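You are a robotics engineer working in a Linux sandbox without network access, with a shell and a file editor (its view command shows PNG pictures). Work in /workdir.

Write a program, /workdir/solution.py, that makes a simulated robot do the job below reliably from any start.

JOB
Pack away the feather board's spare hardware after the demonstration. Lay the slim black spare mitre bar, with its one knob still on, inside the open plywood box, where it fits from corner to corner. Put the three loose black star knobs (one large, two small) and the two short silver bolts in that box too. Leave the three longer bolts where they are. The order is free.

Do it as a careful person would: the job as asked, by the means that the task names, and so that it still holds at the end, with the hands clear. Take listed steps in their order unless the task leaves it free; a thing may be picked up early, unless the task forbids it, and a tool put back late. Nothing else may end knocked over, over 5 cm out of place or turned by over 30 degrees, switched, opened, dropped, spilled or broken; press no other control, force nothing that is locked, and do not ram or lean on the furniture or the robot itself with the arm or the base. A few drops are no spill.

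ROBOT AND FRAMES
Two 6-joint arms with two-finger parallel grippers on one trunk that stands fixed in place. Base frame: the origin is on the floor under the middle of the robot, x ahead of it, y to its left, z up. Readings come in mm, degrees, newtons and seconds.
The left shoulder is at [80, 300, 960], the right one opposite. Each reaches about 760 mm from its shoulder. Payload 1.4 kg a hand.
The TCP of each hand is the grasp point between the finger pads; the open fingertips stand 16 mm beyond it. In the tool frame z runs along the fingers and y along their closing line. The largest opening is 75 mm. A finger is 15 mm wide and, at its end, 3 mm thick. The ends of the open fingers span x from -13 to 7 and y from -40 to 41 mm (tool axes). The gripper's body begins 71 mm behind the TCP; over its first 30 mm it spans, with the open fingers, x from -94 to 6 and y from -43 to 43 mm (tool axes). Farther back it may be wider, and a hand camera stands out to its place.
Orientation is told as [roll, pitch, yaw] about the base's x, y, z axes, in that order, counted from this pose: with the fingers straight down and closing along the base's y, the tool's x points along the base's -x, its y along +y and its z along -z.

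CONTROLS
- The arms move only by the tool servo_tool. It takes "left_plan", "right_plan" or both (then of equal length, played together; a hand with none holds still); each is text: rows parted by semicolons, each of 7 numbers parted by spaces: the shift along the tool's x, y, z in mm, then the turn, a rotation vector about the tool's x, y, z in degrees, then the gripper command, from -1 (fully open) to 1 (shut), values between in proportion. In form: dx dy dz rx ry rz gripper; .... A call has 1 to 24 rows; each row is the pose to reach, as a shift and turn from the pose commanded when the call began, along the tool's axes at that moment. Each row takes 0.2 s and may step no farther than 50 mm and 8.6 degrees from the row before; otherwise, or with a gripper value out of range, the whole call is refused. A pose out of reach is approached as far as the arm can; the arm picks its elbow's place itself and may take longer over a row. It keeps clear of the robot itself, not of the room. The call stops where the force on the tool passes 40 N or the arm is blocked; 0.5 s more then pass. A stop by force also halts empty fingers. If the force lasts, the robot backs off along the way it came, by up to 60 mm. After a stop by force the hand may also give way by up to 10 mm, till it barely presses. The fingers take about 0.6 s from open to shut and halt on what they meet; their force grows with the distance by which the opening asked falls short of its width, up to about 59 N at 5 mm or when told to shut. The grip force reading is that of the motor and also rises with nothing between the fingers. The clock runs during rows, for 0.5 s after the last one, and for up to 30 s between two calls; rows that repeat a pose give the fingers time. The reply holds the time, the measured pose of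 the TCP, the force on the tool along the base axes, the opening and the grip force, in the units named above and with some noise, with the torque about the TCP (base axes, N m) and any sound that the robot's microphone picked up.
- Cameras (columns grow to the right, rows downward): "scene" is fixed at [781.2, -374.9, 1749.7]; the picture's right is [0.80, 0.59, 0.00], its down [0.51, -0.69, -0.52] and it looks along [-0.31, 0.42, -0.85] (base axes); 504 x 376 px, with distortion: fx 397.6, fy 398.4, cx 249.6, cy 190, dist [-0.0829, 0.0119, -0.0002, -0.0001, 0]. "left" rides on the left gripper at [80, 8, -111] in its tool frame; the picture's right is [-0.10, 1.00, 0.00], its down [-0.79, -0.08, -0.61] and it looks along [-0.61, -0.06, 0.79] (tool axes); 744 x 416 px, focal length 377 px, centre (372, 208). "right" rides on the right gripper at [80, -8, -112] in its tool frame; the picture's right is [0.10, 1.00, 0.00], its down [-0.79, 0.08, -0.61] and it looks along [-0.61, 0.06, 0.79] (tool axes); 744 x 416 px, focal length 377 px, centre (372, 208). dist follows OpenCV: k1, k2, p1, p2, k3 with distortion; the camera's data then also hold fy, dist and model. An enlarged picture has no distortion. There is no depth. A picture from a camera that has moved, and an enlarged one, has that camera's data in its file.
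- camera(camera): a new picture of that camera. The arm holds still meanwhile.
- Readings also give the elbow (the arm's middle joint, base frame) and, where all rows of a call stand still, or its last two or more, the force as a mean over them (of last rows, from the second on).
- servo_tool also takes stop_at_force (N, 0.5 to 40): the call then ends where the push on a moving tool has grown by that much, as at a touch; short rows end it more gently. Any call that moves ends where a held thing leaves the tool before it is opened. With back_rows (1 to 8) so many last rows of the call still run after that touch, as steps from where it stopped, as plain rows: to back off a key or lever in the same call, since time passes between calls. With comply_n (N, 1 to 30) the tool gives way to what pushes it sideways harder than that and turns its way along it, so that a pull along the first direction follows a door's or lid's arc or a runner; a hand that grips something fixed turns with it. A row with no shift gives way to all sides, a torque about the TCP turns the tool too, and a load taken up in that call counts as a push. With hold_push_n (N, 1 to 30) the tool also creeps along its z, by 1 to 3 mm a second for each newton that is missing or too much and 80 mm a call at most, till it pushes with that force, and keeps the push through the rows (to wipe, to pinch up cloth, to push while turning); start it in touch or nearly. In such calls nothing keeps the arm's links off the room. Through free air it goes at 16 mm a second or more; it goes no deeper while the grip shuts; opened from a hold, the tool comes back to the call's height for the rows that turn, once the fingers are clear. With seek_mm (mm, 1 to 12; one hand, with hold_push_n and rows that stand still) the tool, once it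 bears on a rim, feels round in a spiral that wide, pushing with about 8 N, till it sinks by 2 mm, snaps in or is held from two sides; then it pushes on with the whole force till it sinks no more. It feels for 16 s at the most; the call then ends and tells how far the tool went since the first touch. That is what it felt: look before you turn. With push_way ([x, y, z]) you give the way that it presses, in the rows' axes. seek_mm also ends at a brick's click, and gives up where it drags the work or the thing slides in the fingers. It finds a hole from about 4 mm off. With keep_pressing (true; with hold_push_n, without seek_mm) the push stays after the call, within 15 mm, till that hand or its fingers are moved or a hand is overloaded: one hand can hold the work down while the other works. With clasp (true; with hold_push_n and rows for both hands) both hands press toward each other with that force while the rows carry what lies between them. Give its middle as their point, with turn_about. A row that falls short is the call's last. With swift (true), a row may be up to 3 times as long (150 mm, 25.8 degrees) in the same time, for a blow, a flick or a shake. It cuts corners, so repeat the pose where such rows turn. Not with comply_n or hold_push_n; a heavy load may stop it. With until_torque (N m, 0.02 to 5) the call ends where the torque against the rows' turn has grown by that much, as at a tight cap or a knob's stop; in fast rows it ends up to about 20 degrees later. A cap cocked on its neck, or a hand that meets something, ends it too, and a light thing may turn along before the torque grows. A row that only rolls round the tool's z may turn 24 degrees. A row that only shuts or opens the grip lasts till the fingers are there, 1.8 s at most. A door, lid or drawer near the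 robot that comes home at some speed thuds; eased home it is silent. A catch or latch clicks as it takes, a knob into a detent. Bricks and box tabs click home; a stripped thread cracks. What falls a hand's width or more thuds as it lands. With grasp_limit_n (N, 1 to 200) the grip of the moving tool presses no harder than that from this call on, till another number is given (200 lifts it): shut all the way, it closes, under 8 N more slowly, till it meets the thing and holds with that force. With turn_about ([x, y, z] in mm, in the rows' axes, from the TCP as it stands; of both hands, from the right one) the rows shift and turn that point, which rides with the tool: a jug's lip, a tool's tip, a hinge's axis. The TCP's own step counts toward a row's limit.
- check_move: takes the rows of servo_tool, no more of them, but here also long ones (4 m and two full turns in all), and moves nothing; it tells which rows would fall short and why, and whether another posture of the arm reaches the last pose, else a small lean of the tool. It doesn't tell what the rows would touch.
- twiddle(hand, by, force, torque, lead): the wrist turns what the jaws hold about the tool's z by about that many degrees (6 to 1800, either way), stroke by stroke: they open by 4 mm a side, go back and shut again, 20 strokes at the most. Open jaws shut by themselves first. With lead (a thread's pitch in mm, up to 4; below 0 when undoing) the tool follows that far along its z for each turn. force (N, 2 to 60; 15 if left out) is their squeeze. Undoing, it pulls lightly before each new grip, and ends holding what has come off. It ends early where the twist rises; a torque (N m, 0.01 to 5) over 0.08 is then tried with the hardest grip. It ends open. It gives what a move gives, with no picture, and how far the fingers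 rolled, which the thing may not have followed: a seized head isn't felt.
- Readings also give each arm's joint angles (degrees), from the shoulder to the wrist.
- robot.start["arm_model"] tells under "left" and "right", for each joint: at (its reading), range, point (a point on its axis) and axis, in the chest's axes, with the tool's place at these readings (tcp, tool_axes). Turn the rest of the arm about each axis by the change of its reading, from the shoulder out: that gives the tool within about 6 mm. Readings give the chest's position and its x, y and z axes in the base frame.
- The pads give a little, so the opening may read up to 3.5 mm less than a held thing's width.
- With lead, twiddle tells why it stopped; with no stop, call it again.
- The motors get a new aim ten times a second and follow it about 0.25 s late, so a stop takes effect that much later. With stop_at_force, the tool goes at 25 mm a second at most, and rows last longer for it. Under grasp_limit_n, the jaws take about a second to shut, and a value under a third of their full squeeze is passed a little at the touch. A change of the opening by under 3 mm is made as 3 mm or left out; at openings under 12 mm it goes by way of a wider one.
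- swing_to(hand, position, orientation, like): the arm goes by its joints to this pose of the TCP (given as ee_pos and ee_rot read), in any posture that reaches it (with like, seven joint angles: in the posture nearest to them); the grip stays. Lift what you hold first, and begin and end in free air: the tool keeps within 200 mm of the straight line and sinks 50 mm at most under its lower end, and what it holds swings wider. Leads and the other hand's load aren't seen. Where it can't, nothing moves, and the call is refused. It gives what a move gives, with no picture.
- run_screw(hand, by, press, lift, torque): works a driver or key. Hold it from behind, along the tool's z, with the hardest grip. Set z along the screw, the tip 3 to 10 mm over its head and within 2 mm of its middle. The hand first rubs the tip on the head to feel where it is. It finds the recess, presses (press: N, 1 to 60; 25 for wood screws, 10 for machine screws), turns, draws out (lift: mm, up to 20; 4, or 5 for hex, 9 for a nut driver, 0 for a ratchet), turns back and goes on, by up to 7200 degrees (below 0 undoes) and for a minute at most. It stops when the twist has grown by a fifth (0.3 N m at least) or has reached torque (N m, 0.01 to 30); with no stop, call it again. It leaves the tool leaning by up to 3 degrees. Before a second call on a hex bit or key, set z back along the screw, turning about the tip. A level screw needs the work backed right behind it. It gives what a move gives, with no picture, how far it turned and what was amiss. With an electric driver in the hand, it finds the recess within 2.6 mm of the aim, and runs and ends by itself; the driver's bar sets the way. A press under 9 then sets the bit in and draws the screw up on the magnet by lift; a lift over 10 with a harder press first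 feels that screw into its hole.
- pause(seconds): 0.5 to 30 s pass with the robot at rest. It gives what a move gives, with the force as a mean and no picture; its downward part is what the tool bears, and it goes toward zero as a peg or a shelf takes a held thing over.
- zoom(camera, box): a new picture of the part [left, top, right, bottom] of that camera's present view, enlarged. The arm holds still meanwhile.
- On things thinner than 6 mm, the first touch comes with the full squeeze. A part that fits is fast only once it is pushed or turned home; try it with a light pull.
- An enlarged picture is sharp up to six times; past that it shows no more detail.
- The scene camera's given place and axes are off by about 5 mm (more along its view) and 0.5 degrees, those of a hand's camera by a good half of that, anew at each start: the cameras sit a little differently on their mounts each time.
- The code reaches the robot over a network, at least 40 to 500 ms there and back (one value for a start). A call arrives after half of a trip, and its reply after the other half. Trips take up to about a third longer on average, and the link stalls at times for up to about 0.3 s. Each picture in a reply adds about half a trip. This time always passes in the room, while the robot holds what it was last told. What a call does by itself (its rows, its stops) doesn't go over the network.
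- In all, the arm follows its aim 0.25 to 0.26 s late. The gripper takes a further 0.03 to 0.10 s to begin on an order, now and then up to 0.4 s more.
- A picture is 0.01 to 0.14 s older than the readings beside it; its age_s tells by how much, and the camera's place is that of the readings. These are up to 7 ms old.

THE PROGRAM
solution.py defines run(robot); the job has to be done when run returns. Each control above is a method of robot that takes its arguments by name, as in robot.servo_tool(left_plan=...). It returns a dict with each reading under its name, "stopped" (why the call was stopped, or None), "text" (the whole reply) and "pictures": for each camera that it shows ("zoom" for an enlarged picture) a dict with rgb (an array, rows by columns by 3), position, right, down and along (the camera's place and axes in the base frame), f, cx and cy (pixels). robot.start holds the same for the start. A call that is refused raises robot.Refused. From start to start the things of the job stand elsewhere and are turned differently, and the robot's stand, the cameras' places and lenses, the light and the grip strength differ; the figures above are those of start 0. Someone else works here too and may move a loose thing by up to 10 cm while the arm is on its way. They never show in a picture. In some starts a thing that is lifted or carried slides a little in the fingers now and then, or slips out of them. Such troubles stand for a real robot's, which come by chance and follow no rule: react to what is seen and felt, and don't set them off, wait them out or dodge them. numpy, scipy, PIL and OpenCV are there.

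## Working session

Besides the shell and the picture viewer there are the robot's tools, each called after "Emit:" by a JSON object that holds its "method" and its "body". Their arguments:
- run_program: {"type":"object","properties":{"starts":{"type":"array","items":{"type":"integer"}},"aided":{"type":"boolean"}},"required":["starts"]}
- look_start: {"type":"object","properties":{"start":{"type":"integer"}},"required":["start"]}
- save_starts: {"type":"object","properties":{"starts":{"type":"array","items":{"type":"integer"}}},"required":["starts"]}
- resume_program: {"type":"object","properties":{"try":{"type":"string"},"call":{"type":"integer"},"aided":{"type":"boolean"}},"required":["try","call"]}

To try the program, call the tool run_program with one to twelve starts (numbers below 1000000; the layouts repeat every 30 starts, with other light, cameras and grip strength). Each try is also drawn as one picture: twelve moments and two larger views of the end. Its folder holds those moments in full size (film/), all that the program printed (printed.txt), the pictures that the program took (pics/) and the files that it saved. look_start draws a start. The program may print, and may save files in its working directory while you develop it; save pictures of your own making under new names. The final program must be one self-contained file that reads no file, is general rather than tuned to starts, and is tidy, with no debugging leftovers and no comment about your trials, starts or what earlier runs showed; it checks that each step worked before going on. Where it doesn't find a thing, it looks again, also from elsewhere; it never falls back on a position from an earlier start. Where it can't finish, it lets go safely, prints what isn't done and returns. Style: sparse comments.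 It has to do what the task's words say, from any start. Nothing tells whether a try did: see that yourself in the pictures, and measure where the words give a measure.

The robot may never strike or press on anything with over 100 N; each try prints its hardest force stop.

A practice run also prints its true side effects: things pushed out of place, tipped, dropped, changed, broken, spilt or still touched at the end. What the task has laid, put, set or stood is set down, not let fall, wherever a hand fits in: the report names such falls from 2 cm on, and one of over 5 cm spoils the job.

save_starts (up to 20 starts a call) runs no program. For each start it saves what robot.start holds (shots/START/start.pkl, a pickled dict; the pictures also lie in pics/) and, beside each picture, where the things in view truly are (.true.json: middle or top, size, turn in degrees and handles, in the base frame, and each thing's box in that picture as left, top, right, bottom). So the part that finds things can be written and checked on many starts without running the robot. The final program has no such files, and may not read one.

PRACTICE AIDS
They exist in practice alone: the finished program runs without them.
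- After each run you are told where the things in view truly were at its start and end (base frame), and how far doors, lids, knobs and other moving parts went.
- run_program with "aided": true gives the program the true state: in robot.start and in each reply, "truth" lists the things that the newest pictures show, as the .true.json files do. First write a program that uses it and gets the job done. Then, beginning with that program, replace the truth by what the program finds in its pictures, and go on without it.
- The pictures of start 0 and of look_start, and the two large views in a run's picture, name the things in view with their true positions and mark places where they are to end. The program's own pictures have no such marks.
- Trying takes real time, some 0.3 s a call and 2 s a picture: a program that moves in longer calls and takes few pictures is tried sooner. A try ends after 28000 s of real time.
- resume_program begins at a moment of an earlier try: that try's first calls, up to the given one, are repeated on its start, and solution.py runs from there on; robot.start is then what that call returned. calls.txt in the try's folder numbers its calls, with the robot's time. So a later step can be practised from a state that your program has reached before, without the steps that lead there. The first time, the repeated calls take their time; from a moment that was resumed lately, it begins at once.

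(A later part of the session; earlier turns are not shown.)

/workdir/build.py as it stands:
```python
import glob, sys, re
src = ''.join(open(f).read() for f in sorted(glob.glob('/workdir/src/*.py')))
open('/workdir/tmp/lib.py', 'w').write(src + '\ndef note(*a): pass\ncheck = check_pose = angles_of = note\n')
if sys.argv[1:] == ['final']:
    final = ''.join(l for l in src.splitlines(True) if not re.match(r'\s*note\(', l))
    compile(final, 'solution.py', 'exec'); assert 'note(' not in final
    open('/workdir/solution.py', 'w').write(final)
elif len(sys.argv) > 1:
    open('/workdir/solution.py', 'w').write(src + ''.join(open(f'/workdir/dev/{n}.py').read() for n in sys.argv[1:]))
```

View /workdir/tmp/a.png

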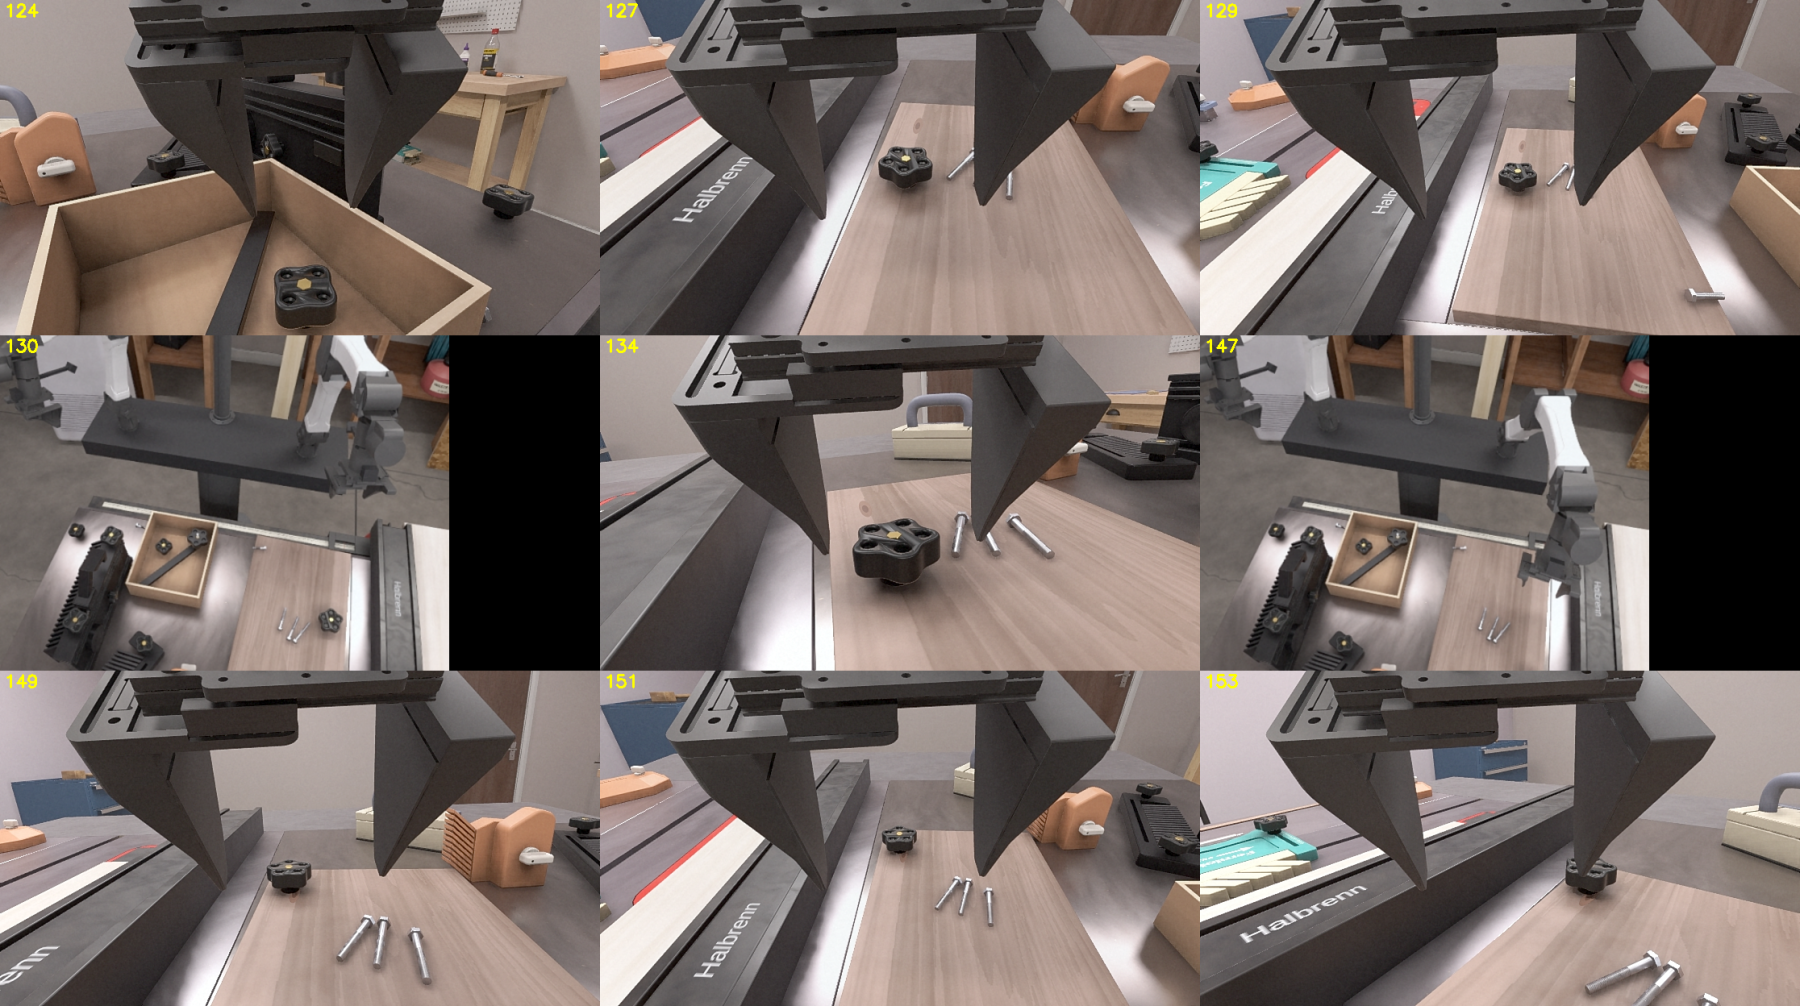

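```bash
cd /workdir && cat > dev/stop130.py <<'E'

_call = Rec.__getattr__
def _limited(s, name):
    if len(s.log) > 150: raise RuntimeError('enough')
    return _call(s, name)
Rec.__getattr__ = _limited
E
python3 build.py rec main stop130
```

```text
(no output)
```

Emit:
{"method": "run_program", "body": {"starts": [109], "aided": true}}

```text
start 109: the program ran to its end; ended at 265 s after 150 calls; force stops 0; side effects: star knob is still touched; picture: runs/043_start109/film.png
truly, at the start (base frame, mm): spare mitre bar middle [589.0, 227.0, 918.0], turned 144.0 degrees; plywood box top [536.0, 1.0, 875.0], turned 0.0 degrees; large star knob middle [577.0, 310.0, 905.0], turned 110.0 degrees; plywood box middle [536.0, 1.0, 901.0], turned 0.0 degrees; small four-lobed knob middle [508.0, -282.0, 883.0], turned 45.0 degrees; small four-lobed knob middle [493.0, 402.0, 903.0], turned 29.0 degrees; short hex bolt middle [462.0, 203.0, 894.0], turned 179.0 degrees; short hex bolt middle [452.0, -118.0, 874.0], turned -180.0 degrees; threaded star knob middle [518.0, 278.0, 918.0], turned 144.0 degrees; fence lock lever middle [277.0, 538.0, 772.0], turned to -0.0 degrees (shut 0.0, open 70.0); tall board far knob middle [570.0, -127.0, 1013.0], turned to 0.0 degrees (shut 0.0, open 270.0); walnut panel middle [627.0, 308.0, 880.0], turned 88.0 degrees; hex bolt middle [635.0, 283.0, 894.0], turned -94.0 degrees; tall board comb middle [696.0, -162.0, 939.0], slid to 0.0 (shut 0.0, open 9.0); tall board side knob middle [675.0, -104.0, 930.0], turned to 0.0 degrees (shut 0.0, open 270.0); hex bolt middle [652.0, 310.0, 894.0], turned -102.0 degrees
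truly, at the end (base frame, mm): spare mitre bar middle [544.0, -10.0, 903.0], turned 144.0 degrees; plywood box top [537.0, -1.0, 875.0], turned 1.0 degrees; large star knob middle [525.0, -45.0, 890.0], turned 46.0 degrees; plywood box middle [537.0, -1.0, 901.0], turned 1.0 degrees; small four-lobed knob middle [508.0, -282.0, 883.0], turned 45.0 degrees; small four-lobed knob middle [474.0, 368.0, 971.0], turned 29.0 degrees; short hex bolt middle [462.0, 203.0, 894.0], turned 179.0 degrees; short hex bolt middle [452.0, -118.0, 874.0], turned -180.0 degrees; walnut panel middle [627.0, 308.0, 880.0], turned 88.0 degrees; hex bolt middle [635.0, 283.0, 894.0], turned -94.0 degrees; hex bolt middle [652.0, 310.0, 894.0], turned -102.0 degrees; hex bolt middle [658.0, 330.0, 894.0], turned -116.0 degrees; rip fence middle [695.0, 538.0, 896.0], slid to 0.0 (shut -90.0, open 360.0); threaded star knob middle [473.0, 41.0, 903.0], turned 144.0 degrees; plywood board middle [594.0, 653.0, 879.0], turned 90.0 degrees; fence lock lever middle [277.0, 538.0, 772.0], turned to -0.0 degrees (shut 0.0, open 70.0)
truly, parts that move: fence lock lever turns from 0 (shut) to 70 (open) degrees: -0 at the start, -0 to -0 on the way, -0 at the end; tall board far knob turns from 0 (shut) to 270 (open) degrees: 0 at the start, 0 to 0 on the way, 0 at the end; tall board comb slides from 0 (shut) to 9 (open) mm: 0 at the start, 0 to 0 on the way, 0 at the end; tall board side knob turns from 0 (shut) to 270 (open) degrees: 0 at the start, 0 to 0 on the way, 0 at the end; hold-down arm turns from 0 (shut) to 60 (open) degrees: -0 at the start, -0 to -0 on the way, -0 at the end; flat board far knob turns from 0 (shut) to 270 (open) degrees: 0 at the start, 0 to 0 on the way, 0 at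 the end; small board magnet knob turns from 0 (shut) to 180 (open) degrees: -0 at the start, -0 to -0 on the way, -0 at the end; small magnetic board comb slides from 0 (shut) to 8 (open) mm: -0 at the start, -0 to -0 on the way, -0 at the end
Setback: stopped in row 13 (left hand): the held thing left the tool; the commanded pose is now the measured one
```

```bash
cd /workdir; wc -l src/*.py; cat build.py
```

```text
  308 src/a_geometry.py
  219 src/b_view.py
  243 src/bb_find.py
  132 src/bc_fallen.py
  208 src/c_arm.py
  231 src/d_plan.py
  650 src/e_job.py
 1991 total
import glob, sys, re
src = ''.join(open(f).read() for f in sorted(glob.glob('/workdir/src/*.py')))
open('/workdir/tmp/lib.py', 'w').write(src + '\ndef note(*a): pass\ncheck = check_pose = angles_of = note\n')
if sys.argv[1:] == ['final']:
    final = ''.join(l for l in src.splitlines(True) if not re.match(r'\s*note\(', l))
    compile(final, 'solution.py', 'exec'); assert 'note(' not in final
    open('/workdir/solution.py', 'w').write(final)
elif len(sys.argv) > 1:
    open('/workdir/solution.py', 'w').write(src + ''.join(open(f'/workdir/dev/{n}.py').read() for n in sys.argv[1:]))
```

```bash
cd /workdir; cat src/e_job.py
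```

```text
# ---------------------------------------------------------------- the room

WANTED = {'bar': 1, 'knob': 3, 'bolt': 2}
FINDERS = {'bar': (find_bars, 8), 'knob': (find_knobs, 28), 'bolt': (find_bolts, 4)}
IN_REACH = (330, 800, -480, 520)


def spots(area, step, z):
    return at_height(np.c_[tuple(grid(np.arange(*area[:2], step), np.arange(*area[2:], step)))], z)


class Room:
    """What is known of the table. Packed things have their poses in the box's frame."""

    def __init__(self, box, board, panel):
        self.box, self.board, self.panel = box, board, panel
        self.loose, self.packed, self.other_bolts, self.snags, self.mirages = [], [], [], [], []
        x, y = board.place[:2]
        left = panel.place[1] + PANEL_HALF[1]
        self.near_edge = x - 140
        self.area = np.array([x - 150, x + 160, y - 190, left + 30])
        self.fixtures = Body('rip fence and far boards', np.eye(4),
                             [(x - 220, x + 600, left + 45, left + 345, 0, TABLE_Z, 965),
                              (x + 170, x + 600, y + 40, y + 330, 0, TABLE_Z, 990)])

    def contents(self):
        return [thing.moved(self.box.pose) for thing in self.packed + self.snags]

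    def missing(self, what):
        return WANTED[what] - sum(family(thing.kind) == what for thing in self.packed)

    def known(self, what):
        return [thing for thing in self.loose if family(thing.kind) == what]

    def count(self):
        return len(self.loose) + len(self.packed)

    def in_box(self, thing):
        points = thing.moved(inverse(self.box.pose)).points()
        return (np.abs(points[:, :2]) < np.add(BOX_INNER, 8)).all() and points[:, 2].max() < 10

    def has_place_for(self, thing):
        points = thing.points()
        return (points[:, 0].mean() > self.near_edge - 20 and points[:, 2].min() < self.level(points).max() + 60
                and min(body.gap(points[None])[0] for body in (self.board, self.fixtures)) > -10)

    def stow(self, thing):
        self.packed.append(thing.moved(inverse(self.box.pose)))

    def bodies(self, but=None):
        """Everything that stands up from the table and the panel."""
        return [body for body in [self.fixtures, self.board, self.box] + self.other_bolts + self.loose + self.contents()
                if body is not but]

    def level(self, points):
        """Height of what lies under the points."""
        in_box, on_panel = ((np.abs(carry(inverse(body.pose), np.atleast_2d(points))[:, :2]) < half).all(1)
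                            for body, half in ((self.box, BOX_OUTER), (self.panel, np.add(PANEL_HALF, 4))))
        return np.where(in_box, FLOOR_Z, np.where(on_panel, PANEL_Z, TABLE_Z))

    def dropped(self, thing):
        return thing.moved(frame((0, 0, self.level(thing.place)[0] - thing.points()[:, 2].min())))

    def find(self, what, views, area, but=None, levels=(PANEL_Z, TABLE_Z)):
        """Rated things of a family on the table or the panel, best first, apart from the known ones."""
        finder, height = FINDERS[what]
        places = spots(np.clip(area, self.area[[0, 0, 2, 2]], self.area[[1, 1, 3, 3]]), 10, 0)
        found = []
        for z in levels:
            here = places[self.level(places) == z]
            if len(here):
                hiding = above(self.bodies(but) + [self.panel] + [body for _, body in found], z + height)
                hiding.append(np.vstack(above([self.box], z + height)))
                bounds = np.c_[here.min(0) - 10, here.max(0) + 10][:2].ravel()
                clear = [view.without(hiding, 3) for view in views]
                found += [(value, body) for value, body in finder(clear, z, bounds)
                          if self.level(body.place)[0] == z and (what == 'knob' or body.place[0] > self.near_edge + 4)]
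        return sorted(found, key=lambda pair: -pair[0])

    def notice(self, what, views):
        """Add things of a family that the views show, leaving out what proved a mirage from afar."""
        for value, body in self.find(what, views, self.area):
            note('   notice', value, body.kind, body.place)
            if value < {'long bolt': 0.85, 'short bolt': 0.5}.get(body.kind, 0):
                continue
            if len(views) > 1 and any(apart(body.pose, pose) < 8 for pose in self.mirages):
                continue
            if body.kind in HOLDS and len(self.known(what)) < self.missing(what):
                self.loose.append(body)
            elif what == 'bolt':
                self.other_bolts.append(body)


def elsewhere(seen, known):
    """Whether two poses of the box differ by more than the cameras do."""
    return apart(seen, known) > 13 or abs(yaw_of(inverse(known) @ seen)) > 4


def best_rim(view, box, spread, pivot, rough=False):
    """Fit the rim near its last pose; if it is not there, wherever it has got to."""
    fits = [fit_box(view, align_box(view, box, spread, pivot) if rough else box, spread, pivot)]
    if fits[0].share < 0.8:
        for pose in [box] + search_box([view], around(box[:3, 3], 240)):
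            if apart(pose, box) < 150:
                pose = align_box(view, same_way(pose, box), np.maximum(spread, (7, 7, 4, 1, 1, 2)), pivot)
                fits.append(fit_box(view, pose, spread, pivot))
    return max(fits, key=lambda fit: fit.share * fit.count)


def find_rim(view, fixed):
    """The rim's pose, or None. Unlike the fixed camera, a hand's may look some degrees off."""
    poses = search_box([view], IN_REACH)
    if fixed:
        fits = [fit_box(view, pose, (20, 20, 20, 0.4, 0.4, 3), pose[:3, 3]) for pose in poses]
    else:
        fits = [best_rim(view, pose @ flat(0, 0, 0, yaw), (12, 12, 12, 3, 3, 4), view.pose[:3, 3], True)
                for pose in poses for yaw in (0, 90)]
    fit = max(fits, key=lambda fit: fit.share, default=None)
    return fit.pose if fit and fit.share > (0.4 if fixed else 0.8) else None


def same_way(pose, other):
    """A pose of the box, turned end for end if that brings it nearer to the other."""
    return pose @ flat(0, 0, 0, 180 * round(yaw_of(inverse(pose) @ other) / 180))


# ---------------------------------------------------------------- the job

Origin = namedtuple('Origin', 'thing move')


class Job:
    TRIES = 9

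    def __init__(self, robot):
        self.robot, self.room = robot, None
        self.arms = [Arm(robot, side) for side in ('left', 'right')]
        self.busy = self.origin = self.last_seen = None
        self.scene_error = np.eye(4)
        self.setbacks, self.lost, self.failed = 0, False, []

    # ---- getting about

    def parking(self, arm):
        side = np.sign(arm.shoulder[1])
        return frame((250, 430 * side, 1030), attitude(30 * side, 10))

    def travel(self, arm, pose, width=None):
        if self.busy not in (None, arm):
            self.park()
        self.busy = arm
        q, spare = arm.postures(pose[None])
        if spare[0] < -1.5:
            raise Trouble(f'the {arm.side} arm cannot reach')
        bodies = self.room.bodies() + [self.room.panel]
        opening = arm.opening if width is None else max(width, arm.opening)
        arm.sweep(plan_route(arm, q[0], bodies, opening, self.room.near_edge), 28 if arm.load is None else 18, width)
        return q[0]

    def come_over(self, arm, move, width=None):
        """Go to above the move's pose; a little short of it where that would stretch the arm."""
        over = shifted(move.pose, move.rise * move.way)
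        inward = unit((arm.shoulder - over[:3, 3]) * [1, 1, 0])
        options = np.array([shifted(over, short * inward) for short in (0, 7, 14)])
        arm.hover = self.travel(arm, options[np.minimum(arm.postures(options)[1], 5).argmax()], width)

    def park(self):
        if self.busy:
            self.busy.rise()
            self.travel(self.busy, self.parking(self.busy))
            self.busy = None

    def look_at(self, arm, points, height, heading=0.0):
        self.travel(arm, plan_view(arm, points, self.room.bodies(), height, heading), WIDEST)
        return arm.look()

    def failures(self, thing):
        """The arms that have failed to pick something up where the thing lies."""
        return [arm for arm, pose in self.failed if apart(pose, thing.pose) < 30]

    def arm_for(self, point, thing=None):
        """The arm on the point's side of the box, calibrated; for an awkward thing the handier one."""
        arm, far = self.arms if point[1] > self.room.box.place[1] else self.arms[::-1]
        if thing and (thing.askew or self.failures(thing)):
            arm = min(arm, far, key=lambda arm: plan_grasp(arm, thing, self.room).cost + 40 * (arm is far)
                      + 25 * self.failures(thing).count(arm))
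        if not arm.calibrated:
            self.calibrate(arm)
        return arm

    # ---- looking

    def scene(self):
        return View(self.robot.camera(camera='scene')['pictures']['scene'], self.scene_error)

    def enlarge(self, wide, area):
        """The wide view, and enlarged pieces of it that cover the area with the same brightness."""
        pixels, size, views = wide.project(spots(area, 12, PANEL_Z)), wide.size // 3, [wide]
        pixels = pixels[((pixels >= 0) & (pixels < wide.size)).all(1)]
        low, high = pixels.min(0) - 6, pixels.max(0) + 6
        counts = np.ceil((high - low - 16) / (size - 16)).astype(int).clip(1)
        for corner in zip(*grid(*map(np.linspace, low, high - size, counts))):
            left, top = corner = np.clip(corner, 0, wide.size - size).astype(int)
            if ((pixels > corner + 8) & (pixels < corner + size - 8)).all(1).sum() > 6:
                reply = self.robot.zoom(camera='scene', box=[int(v) for v in (*corner, *(corner + size))])
                piece = View(reply['pictures']['zoom'], self.scene_error)
                piece.rgb *= np.median(wide.rgb[top:top + size[1], left:left + size[0]]) / np.median(piece.rgb)
                views.append(piece)
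        return views

    def overviews(self):
        """Views of the whole table, each with whether it is the scene camera's; the hands' come last."""
        for _ in range(2):
            yield self.scene(), True
        for arm in self.arms:
            lookout = frame((290, 200 * np.sign(arm.shoulder[1]), 1130), attitude(0, 30))
            arm.sweep(arm.postures(lookout[None])[0], 32)
            view = arm.look()
            arm.sweep(arm.postures(self.parking(arm)[None])[0], 32)
            yield view, False

    def first_survey(self):
        box = board = panel = scene = None
        for view, fixed in self.overviews():
            rim = find_rim(view, fixed)
            if rim is not None and box is None:
                # The rim's known height tells the camera's error along its view.
                ray = rim[:3, 3] - view.pose[:3, 3]
                error = frame(ray * (RIM_Z - rim[2, 3]) / ray[2])
                box = Body('box', levelled(error @ rim, RIM_Z))
                if fixed:
                    self.scene_error, view.pose = error, error @ view.pose
            if fixed:
                scene = self.enlarge(view, (370, 740, -440, 480))
            elif rim is None:
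                continue
            else:
                view.pose = box.pose @ inverse(same_way(rim, box.pose)) @ view.pose
            board = board or find_board(scene if fixed else [view], (400, 900, -450, 0))
            if box and board:
                clear = view.without([np.vstack(above([box], PANEL_Z))] + board.blocks())
                if panel := find_panel(clear, (300, 1000, -100, 600), yaw_of(board.pose)):
                    break
        else:
            unseen = 'panel' if box and board else 'tall feather board' if box else 'box'
            raise Trouble(f'the {unseen} is not to be seen')
        self.room = room = Room(box, board, panel)
        for what in FINDERS:
            room.notice(what, scene[:1] if what == 'bar' else scene)
        # A long bolt half hidden by a knob looks short, so the bolts are told apart only later.
        for bolt in room.known('bolt'):
            room.loose.remove(bolt)
            room.other_bolts.append(bolt)
        note('box', check(self, box), 'board', board.place, yaw_of(board.pose), 'panel', panel.place)

    def survey(self, what):
        self.park()
        wide = self.scene()
        if what == 'bolt':
            self.room.other_bolts = []
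        self.room.notice(what, [wide] if what == 'bar' else self.enlarge(wide, self.room.area))

    def calibrate(self, arm):
        """Learn the arm's reading errors from views of the box's rim."""
        sightings = []
        for height, heading in ((1100, 0), (1030, 25), (1060, -25), (1010, 0), (1130, 10)):
            rim = carry(self.room.box.pose, sides(BOX_OUTER, 8)[0])
            view = self.look_at(arm, rim, height, heading).without(above(self.room.loose, RIM_Z), 6)
            spread = (4, 4, 4, 1, 1, 1) if sightings else (9, 9, 9, 3, 3, 3)
            fit = best_rim(view, self.room.box.pose, spread, arm.pose[:3, 3], True)
            if self.check_box():
                sightings = []
            elif fit.share > 0.75 and fit.count > 100:
                sightings.append((arm.angles, self.room.box.pose @ inverse(fit.pose) @ arm.pose))
                note('cal', arm.side, arm.pose[:3, 3], fit.share, fit.count, difference(sightings[-1][1], arm.pose))
                arm.calibrate(sightings)
                if len(sightings) == 3:
                    break
        if not sightings:
            raise Trouble(f'the {arm.side} camera does not find the box')
        arm.calibrated = True

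    def move_box(self, seen):
        box = self.room.box
        moved = elsewhere(seen, box.pose)
        if moved:
            note('BOX MOVED', box.place, seen[:3, 3])
            box.pose = levelled(seen, RIM_Z)
        return moved

    def check_box(self):
        """Follow the box with the scene camera; tells whether it has moved."""
        box = self.room.box.pose
        fit = best_rim(self.scene(), box, (5, 5, 0.3, 0.1, 0.1, 2), box[:3, 3])
        return fit.share > 0.5 and self.move_box(fit.pose)

    def sight_load(self, arm, view):
        """Measure how the bar sits in the fingers."""
        if arm.load.kind == 'bar':
            pose = arm.pose @ arm.load.pose
            fit = fit_bar(view, pose, (6, 3, 1.5, 0.5, 4, 0.3))
            note('held', fit.share, fit.count, difference(inverse(pose) @ fit.pose, np.eye(4)), arm.opening)
            if self.origin.thing.askew or fit.share < 0.45 or fit.count < 25:
                # It can slide along the pads and turn about their closing line.
                _, y, z = np.abs(arm.load.pose[1, :3])
                roll = 2 + 8 * self.origin.thing.askew
                rough = refit(view, 'bar', pose, (10, 1 + 4 * z, 1 + 4 * y, roll, 1 + 5 * y, 1 + 5 * z))[1]
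                fits = [fit_bar(view, start, (3, 2, 2, 2, 2, 1)) for start in (fit.pose, rough)]
                fit = max(fits, key=lambda fit: fit.count)
                note('held again', fit.share, fit.count, check_pose(self, fit.pose))
< truncated lines 311-351 >
...ef inspect(self, arm, thing):
        """Look at a thing from near by, and around it if it is gone. Two looks must agree on a bolt."""
        first = thing.pose
        for heading in (0, 30, -30, 10):
            for height, reach in ((110, 35), (180, 130)):
                points = np.vstack([thing.points(20), thing.place + prism(circle(0.7 * reach), 0, 30)])
                view = self.look_at(arm, points, thing.place[2] + height + 50 * (thing.kind == 'bar'), heading)
                if seen := self.spot(view, thing, reach):
                    thing.kind, thing.solids = seen.kind, seen.solids
                    if self.reconcile(arm, thing, seen, yaw_of(seen.pose)) or thing.kind != 'short bolt':
                        return
                    break
        self.room.loose.remove(thing)
        self.room.mirages.append(first)
        raise Trouble(f'the {thing.kind} is not where it was seen')

    def guesses(self, kind, views):
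        """Rough poses of a dark thing: where it was last, then at the lumps in the scene camera's views."""
        if self.last_seen:
            yield self.last_seen.pose
        lumps = find_lumps(views, self.room.area, 7)
        for _ in range(4):
            if len(lumps):
                rough = fit_fallen(views[:1], kind, poses_at(lumps, kind, views[0]), self.room.level)[1]
                yield rough.pose
                distances = np.linalg.norm(lumps - rough.blocks()[1].mean(0), axis=1)
                lumps = lumps[distances > max(distances.min(), 30)]

    def examine(self, what, near=None):
        """Look for a dark thing that may lie any way, with the scene camera and from three sides with a hand's."""
        if what == 'bolt':
            return
        room, kinds = self.room, [kind for kind in HOLDS if family(kind) == what]
        self.park()
        others = room.contents() + (room.loose if what == 'knob' or self.setbacks < 3 else [])
        hiding = [block for body in [room.board, room.fixtures] + others for block in body.blocks()]

        def cleared(view):
            return view.without(hiding).past([room.box, room.panel])

        scene = [cleared(view) for view in self.enlarge(self.scene(), room.area)]
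        core = np.array([[88, 0, 30], [88, 0, 0], [0, 0, 5], [-60, 0, 5]] if what == 'bar' else [[0, 0, 18]])
        for guess in [near.pose] if near else self.guesses(kinds[0], scene):
            marks = carry(guess, core)
            middle, points = marks.mean(0), np.vstack([mark + prism(circle(50), -20, 20) for mark in marks])
            views = [min(scene[1:], key=lambda piece: np.abs(piece.project(middle) / piece.size - 0.5).max())]
            views += [cleared(self.look_at(self.arm_for(middle), points, 1100 if what == 'bar' else 1050, heading))
                      for heading in (-35, 35, 0)]
            lumps = np.vstack([marks[:1], find_lumps(views[1:], around(middle, 130), 3)])
            starts = [(kind, poses_at(lumps, kind, views[-1])) for kind in kinds]
            starts += [('bar', poses_near(guess, 'bar', (18, 18, 15, 90, 8, 10), 40000))] * (what == 'bar')
            value, thing = max((fit_fallen(views, *start, room.level) for start in starts), key=lambda pair: pair[0])
            note('examined', value, thing.kind, check_pose(self, thing.pose, thing.kind), 'in box', room.in_box(thing))
            if what == 'bar':
                plain = value > 0.2 and bar_agreement(views, thing.pose) > 0.66
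            else:
                plain = value > (0.22 if room.in_box(thing) and self.setbacks > 1 else 0.27)
            if plain and room.has_place_for(thing):
                floor = room.level(thing.place)[0]
                if room.in_box(thing):
                    room.stow(thing)
                elif tilt_of(thing.pose) < 8 and abs(thing.place[2] - floor) < 8 and self.setbacks < 3:
                    room.loose.append(Body(thing.kind, levelled(thing.pose, floor)))
                else:
                    room.loose.append(thing)
                return

    def scan(self, what):
        """Look over the table with the hands' cameras."""
        room = self.room
        x0, _, y0, y1 = room.area
        patches = [(x0 + 85, y) for y in (y0 + 90, y0 + 230, y1 - 130, y1 - 300)]
        if self.last_seen:
            patches.insert(0, np.clip(self.last_seen.place[:2], (x0 + 60, y0 + 60), (x0 + 200, y1 - 60)))
        for middle in patches:
            for heading in (0, 30, -30):
                if not room.known(what):
                    points = spots(around(middle, 91), 45, PANEL_Z)
                    room.notice(what, [self.look_at(self.arm_for(middle), points, 1085, heading)])

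    def search(self, what):
        """Look for one more thing of this family, which after a mishap may lie any way, also in the box."""
        room = self.room
        before, mishap = room.count(), self.lost or self.setbacks
        for way in (self.examine, self.survey, self.scan) if mishap else (self.survey, self.examine, self.scan):
            way(what)
            if room.count() > before:
                self.lost = False
                return
        if not room.known(what):
            self.setbacks += 2
            raise Trouble(f'no {what} is to be seen')

    # ---- handling

    def aim(self, arm, thing, pose):
        """The grasp pose, set right by another look at the thing."""
        view, before = arm.look(), thing.pose
        if thing.askew:
            there, seen = refit(view.past([self.room.box, self.room.panel]), thing.kind, thing.pose, (5, 5, 5, 3, 3, 3))
            spot, found = carry(np.array([before, seen]), grip_point(thing.kind)[None])[:, 0]
            note('aim askew', there, found - spot)
            if there:
                ray = unit(spot - view.pose[:3, 3])
                arm.trim = shifted(arm.trim, np.cross(ray, np.cross(ray, found - spot)))
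                return pose
        elif family(thing.kind) == 'knob':
            error = brass_offset(view, thing)
            note('aim', error)
            if np.linalg.norm(error) < 10:
                arm.trim = shifted(arm.trim, -error)
                return pose
        elif seen := self.spot(view, thing, 25):
            turned = wrap(yaw_of(seen.pose) - yaw_of(before), 180)
            note('aim', seen.place - thing.place, turned, check(self, seen))
            bar_turn = turned * (thing.kind == 'bar')
            if self.reconcile(arm, thing, seen, yaw_of(before) + bar_turn) and abs(turned) < 25 and abs(bar_turn) < 8:
                return thing.pose @ inverse(before) @ pose
        elif thing.kind == 'short bolt':
            return pose
        raise Trouble(f'the {thing.kind} has moved')

    def pick(self, arm, thing):
        room, (narrowest, widest) = self.room, thing.widths
        move = pose, way, _, opening, cost = plan_grasp(arm, thing, room)
        note('grasp', thing.kind, check(self, thing), 'cost', round(cost), angles_of(pose), opening, arm.postures(pose[None])[1])
        if cost > 400:
            raise Trouble(f'the {arm.side} hand cannot get at the {thing.kind}')
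        self.come_over(arm, move, opening)
        arm.settle(shifted(pose, 32 * way), 3)
        pose = self.aim(arm, thing, pose)
        arm.settle(shifted(pose, 30 * way))
        tips = carry(pose, fingertips(opening))
        if (tips[:, 2] - (room.level(tips) if thing.askew else thing.place[2])).min() > 2.5:
            if arm.lower(pose):
                raise Trouble(f'the fingers meet something at the {thing.kind}')
            arm.settle(pose, 2.5)
            sink = 0
        else:
            if not arm.lower(pose, 24) or arm.pose[2, 3] > pose[2, 3] + 12:
                raise Trouble(f'the fingers do not get down beside the {thing.kind}')
            arm.rest()
            note('touched', difference(arm.pose, pose))
            arm.trim = shifted(arm.trim, [0, 0, pose[2, 3] - 0.7 - arm.pose[2, 3]])
            sink = (opening - HOLDS[thing.kind].widths[0]) / 2 * abs(pose[2, 1])
        arm.glide(shifted(arm.pose_at(arm.asked), [0, 0, -sink]), width=0, steady=True)
        arm.set_fingers(0)
        note('gripped', arm.opening, difference(arm.pose, pose))
        if not narrowest <= arm.opening <= widest:
            arm.set_fingers(opening)
            raise Trouble(f'the fingers missed the {thing.kind}')
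        arm.load, self.origin = as_load(thing, arm.pose, arm.opening), Origin(thing, move._replace(pose=arm.pose))
        room.loose.remove(thing)
        arm.glide(shifted(arm.pose, 12 * way), 4)
        arm.rise()
        self.sight_load(arm, arm.look())

    def release(self, arm, opening):
        arm.relax()
        if arm.empty:
            raise Trouble(f'the {arm.load.kind} has left the fingers')
        thing = arm.load.moved(arm.pose)
        arm.set_fingers(opening)
        arm.load = None
        return thing

    def place(self, arm):
        room, kind = self.room, arm.load.kind
        more = kind != 'bar' and room.missing('knob') > 1
        move = pose, way, _, opening, cost = plan_placing(arm, room.box, room.bodies() + [room.panel], more)
        resting = pose @ arm.load.pose
        note('placing', kind, 'cost', round(cost), angles_of(pose), (inverse(room.box.pose) @ resting)[:3, 3], arm.postures(pose[None])[1])
        if cost > 600:
            raise Trouble(f'the {arm.side} hand finds no room for the {kind}')
        self.come_over(arm, move)
        for height in (RIM_Z + 9, RIM_Z + 7):
            if self.sight_box(arm):
                raise Trouble('the box has moved')
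            pose = resting @ inverse(arm.load.pose)
            arm.settle(shifted(pose, way * (height - FLOOR_Z)))
        arm.lower(pose, 4 if kind == 'short bolt' else 20)
        note('down', difference(arm.pose, pose))
        if arm.pose[2, 3] > pose[2, 3] + 16:
            if kind != 'bar':
                snag = Body('snag', levelled(resting, FLOOR_Z), [(0, 0, 0, 0, 5, 0, 20)])
                room.snags.append(snag.moved(inverse(room.box.pose)))
            raise Trouble(f'the {kind} does not go down into the box')
        thing = self.release(arm, opening)
        thing = Body(kind, levelled(thing.pose, FLOOR_Z) if kind != 'bar' or tilt_of(thing.pose) < 20 else thing.pose)
        room.stow(thing)
        arm.rise()
        note('placed', check(self, thing))
        if kind != 'short bolt':
            self.confirm(arm, thing)

    def confirm(self, arm, thing):
        """Check that a dark thing lies where it was set down; if it is not seen there, look for it."""
        room, what = self.room, family(thing.kind)
        view = arm.look()
        if what == 'knob' and np.linalg.norm(brass_offset(view, thing)) < 13:
            return
        spread = (5, 5, 3, 25, 5, 3) if thing.askew else (5, 5, 2, 2, 2, 2 if what == 'bar' else 20)
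        there, pose = refit(view.past([room.box]), thing.kind, thing.pose, spread)
        seen = Body(thing.kind, pose)
        note('confirm', there, check_pose(self, pose, thing.kind), room.in_box(seen))
        if there and room.in_box(seen):
            return
        entry, before = room.packed.pop(), room.count()
        try:
            self.examine(what, thing)
            if room.count() == before and there:
                room.loose.append(seen)
        finally:
            if room.count() == before:
                room.packed.append(entry)

    def put_back(self, arm):
        thing, move = self.origin
        self.come_over(arm, move)
        arm.lower(move.pose, 20)
        self.release(arm, move.opening)
        self.room.loose.append(thing)
        arm.rise()

    def pack(self, what):
        """Take a thing of this family into the box, unless it turns out to lie there."""
        room = self.room
        if not (self.busy and self.busy.load):
            if self.lost or not room.known(what):
                self.search(what)
            side = self.busy.shoulder[1] if self.busy else 1
            thing = max(room.known(what), default=None, key=lambda thing: (
                len(self.failures(thing)) < 2, thing.kind == 'large knob', thing.place[1] * side))
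            if thing is None:
                return
            arm = self.arm_for(thing.place, thing)
            if not thing.askew:
                self.inspect(arm, thing)
            self.check_box()
            try:
                self.pick(arm, thing)
            except Trouble:
                self.failed.append((arm, thing.pose))
                if thing in room.loose and what != 'bolt' and (thing.askew or len(self.failures(thing)) > 1):
                    room.loose.remove(thing)
                    self.last_seen, self.lost = thing, True
                raise
        self.place(self.busy)

    def recover(self, keep):
        """Find out whether the load is still held and get the hand up; put the load back unless it is to be kept."""
        arm = self.busy
        for _ in range(3):
            try:
                if arm and arm.load:
                    arm.set_fingers(0)
                    if arm.empty:
                        self.last_seen, self.lost, arm.load = self.room.dropped(arm.load.moved(arm.pose)), True, None
                if arm:
                    arm.rise()
                    if arm.load and not keep:
                        self.put_back(arm)
                return self.check_box()
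            except Trouble as trouble:
                note('TROUBLE in recovery', trouble)
                print('Setback:', trouble)

    def work(self):
        for arm in self.arms:
            arm.glide(shifted(arm.pose, [0, 0, 95]), 25)
            arm.sweep(arm.postures(self.parking(arm)[None])[0], 32)
        self.first_survey()
        for what in WANTED:
            self.setbacks, self.lost, self.failed, self.last_seen = 0, False, [], None
            while (missing := self.room.missing(what)) and self.setbacks < self.TRIES:
                try:
                    self.pack(what)
                    self.setbacks = 0 if self.room.missing(what) < missing else self.setbacks + 1
                except (Trouble, ValueError) as trouble:
                    note('TROUBLE', trouble if isinstance(trouble, Trouble) else traceback.format_exc())
                    print('Setback:', trouble)
                    self.setbacks += 1
                    self.recover(self.setbacks not in (4, self.TRIES))
        self.park()


def run(robot):
    job = Job(robot)
    try:
        job.work()
    except Trouble as trouble:
        note('TROUBLE at the top', trouble)
        print('Stopped:', trouble)
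    missing = {what: job.room.missing(what) if job.room else count for what, count in WANTED.items()}
    left = ', '.join(f'{count} {what}' + 's' * (count > 1) for what, count in missing.items() if count)
    note('END', left)
    if left:
        print(f'Not done, not seen to be in the box: {left}.')
    else:
        print('The bar, three knobs and two short bolts are in the box.')
```

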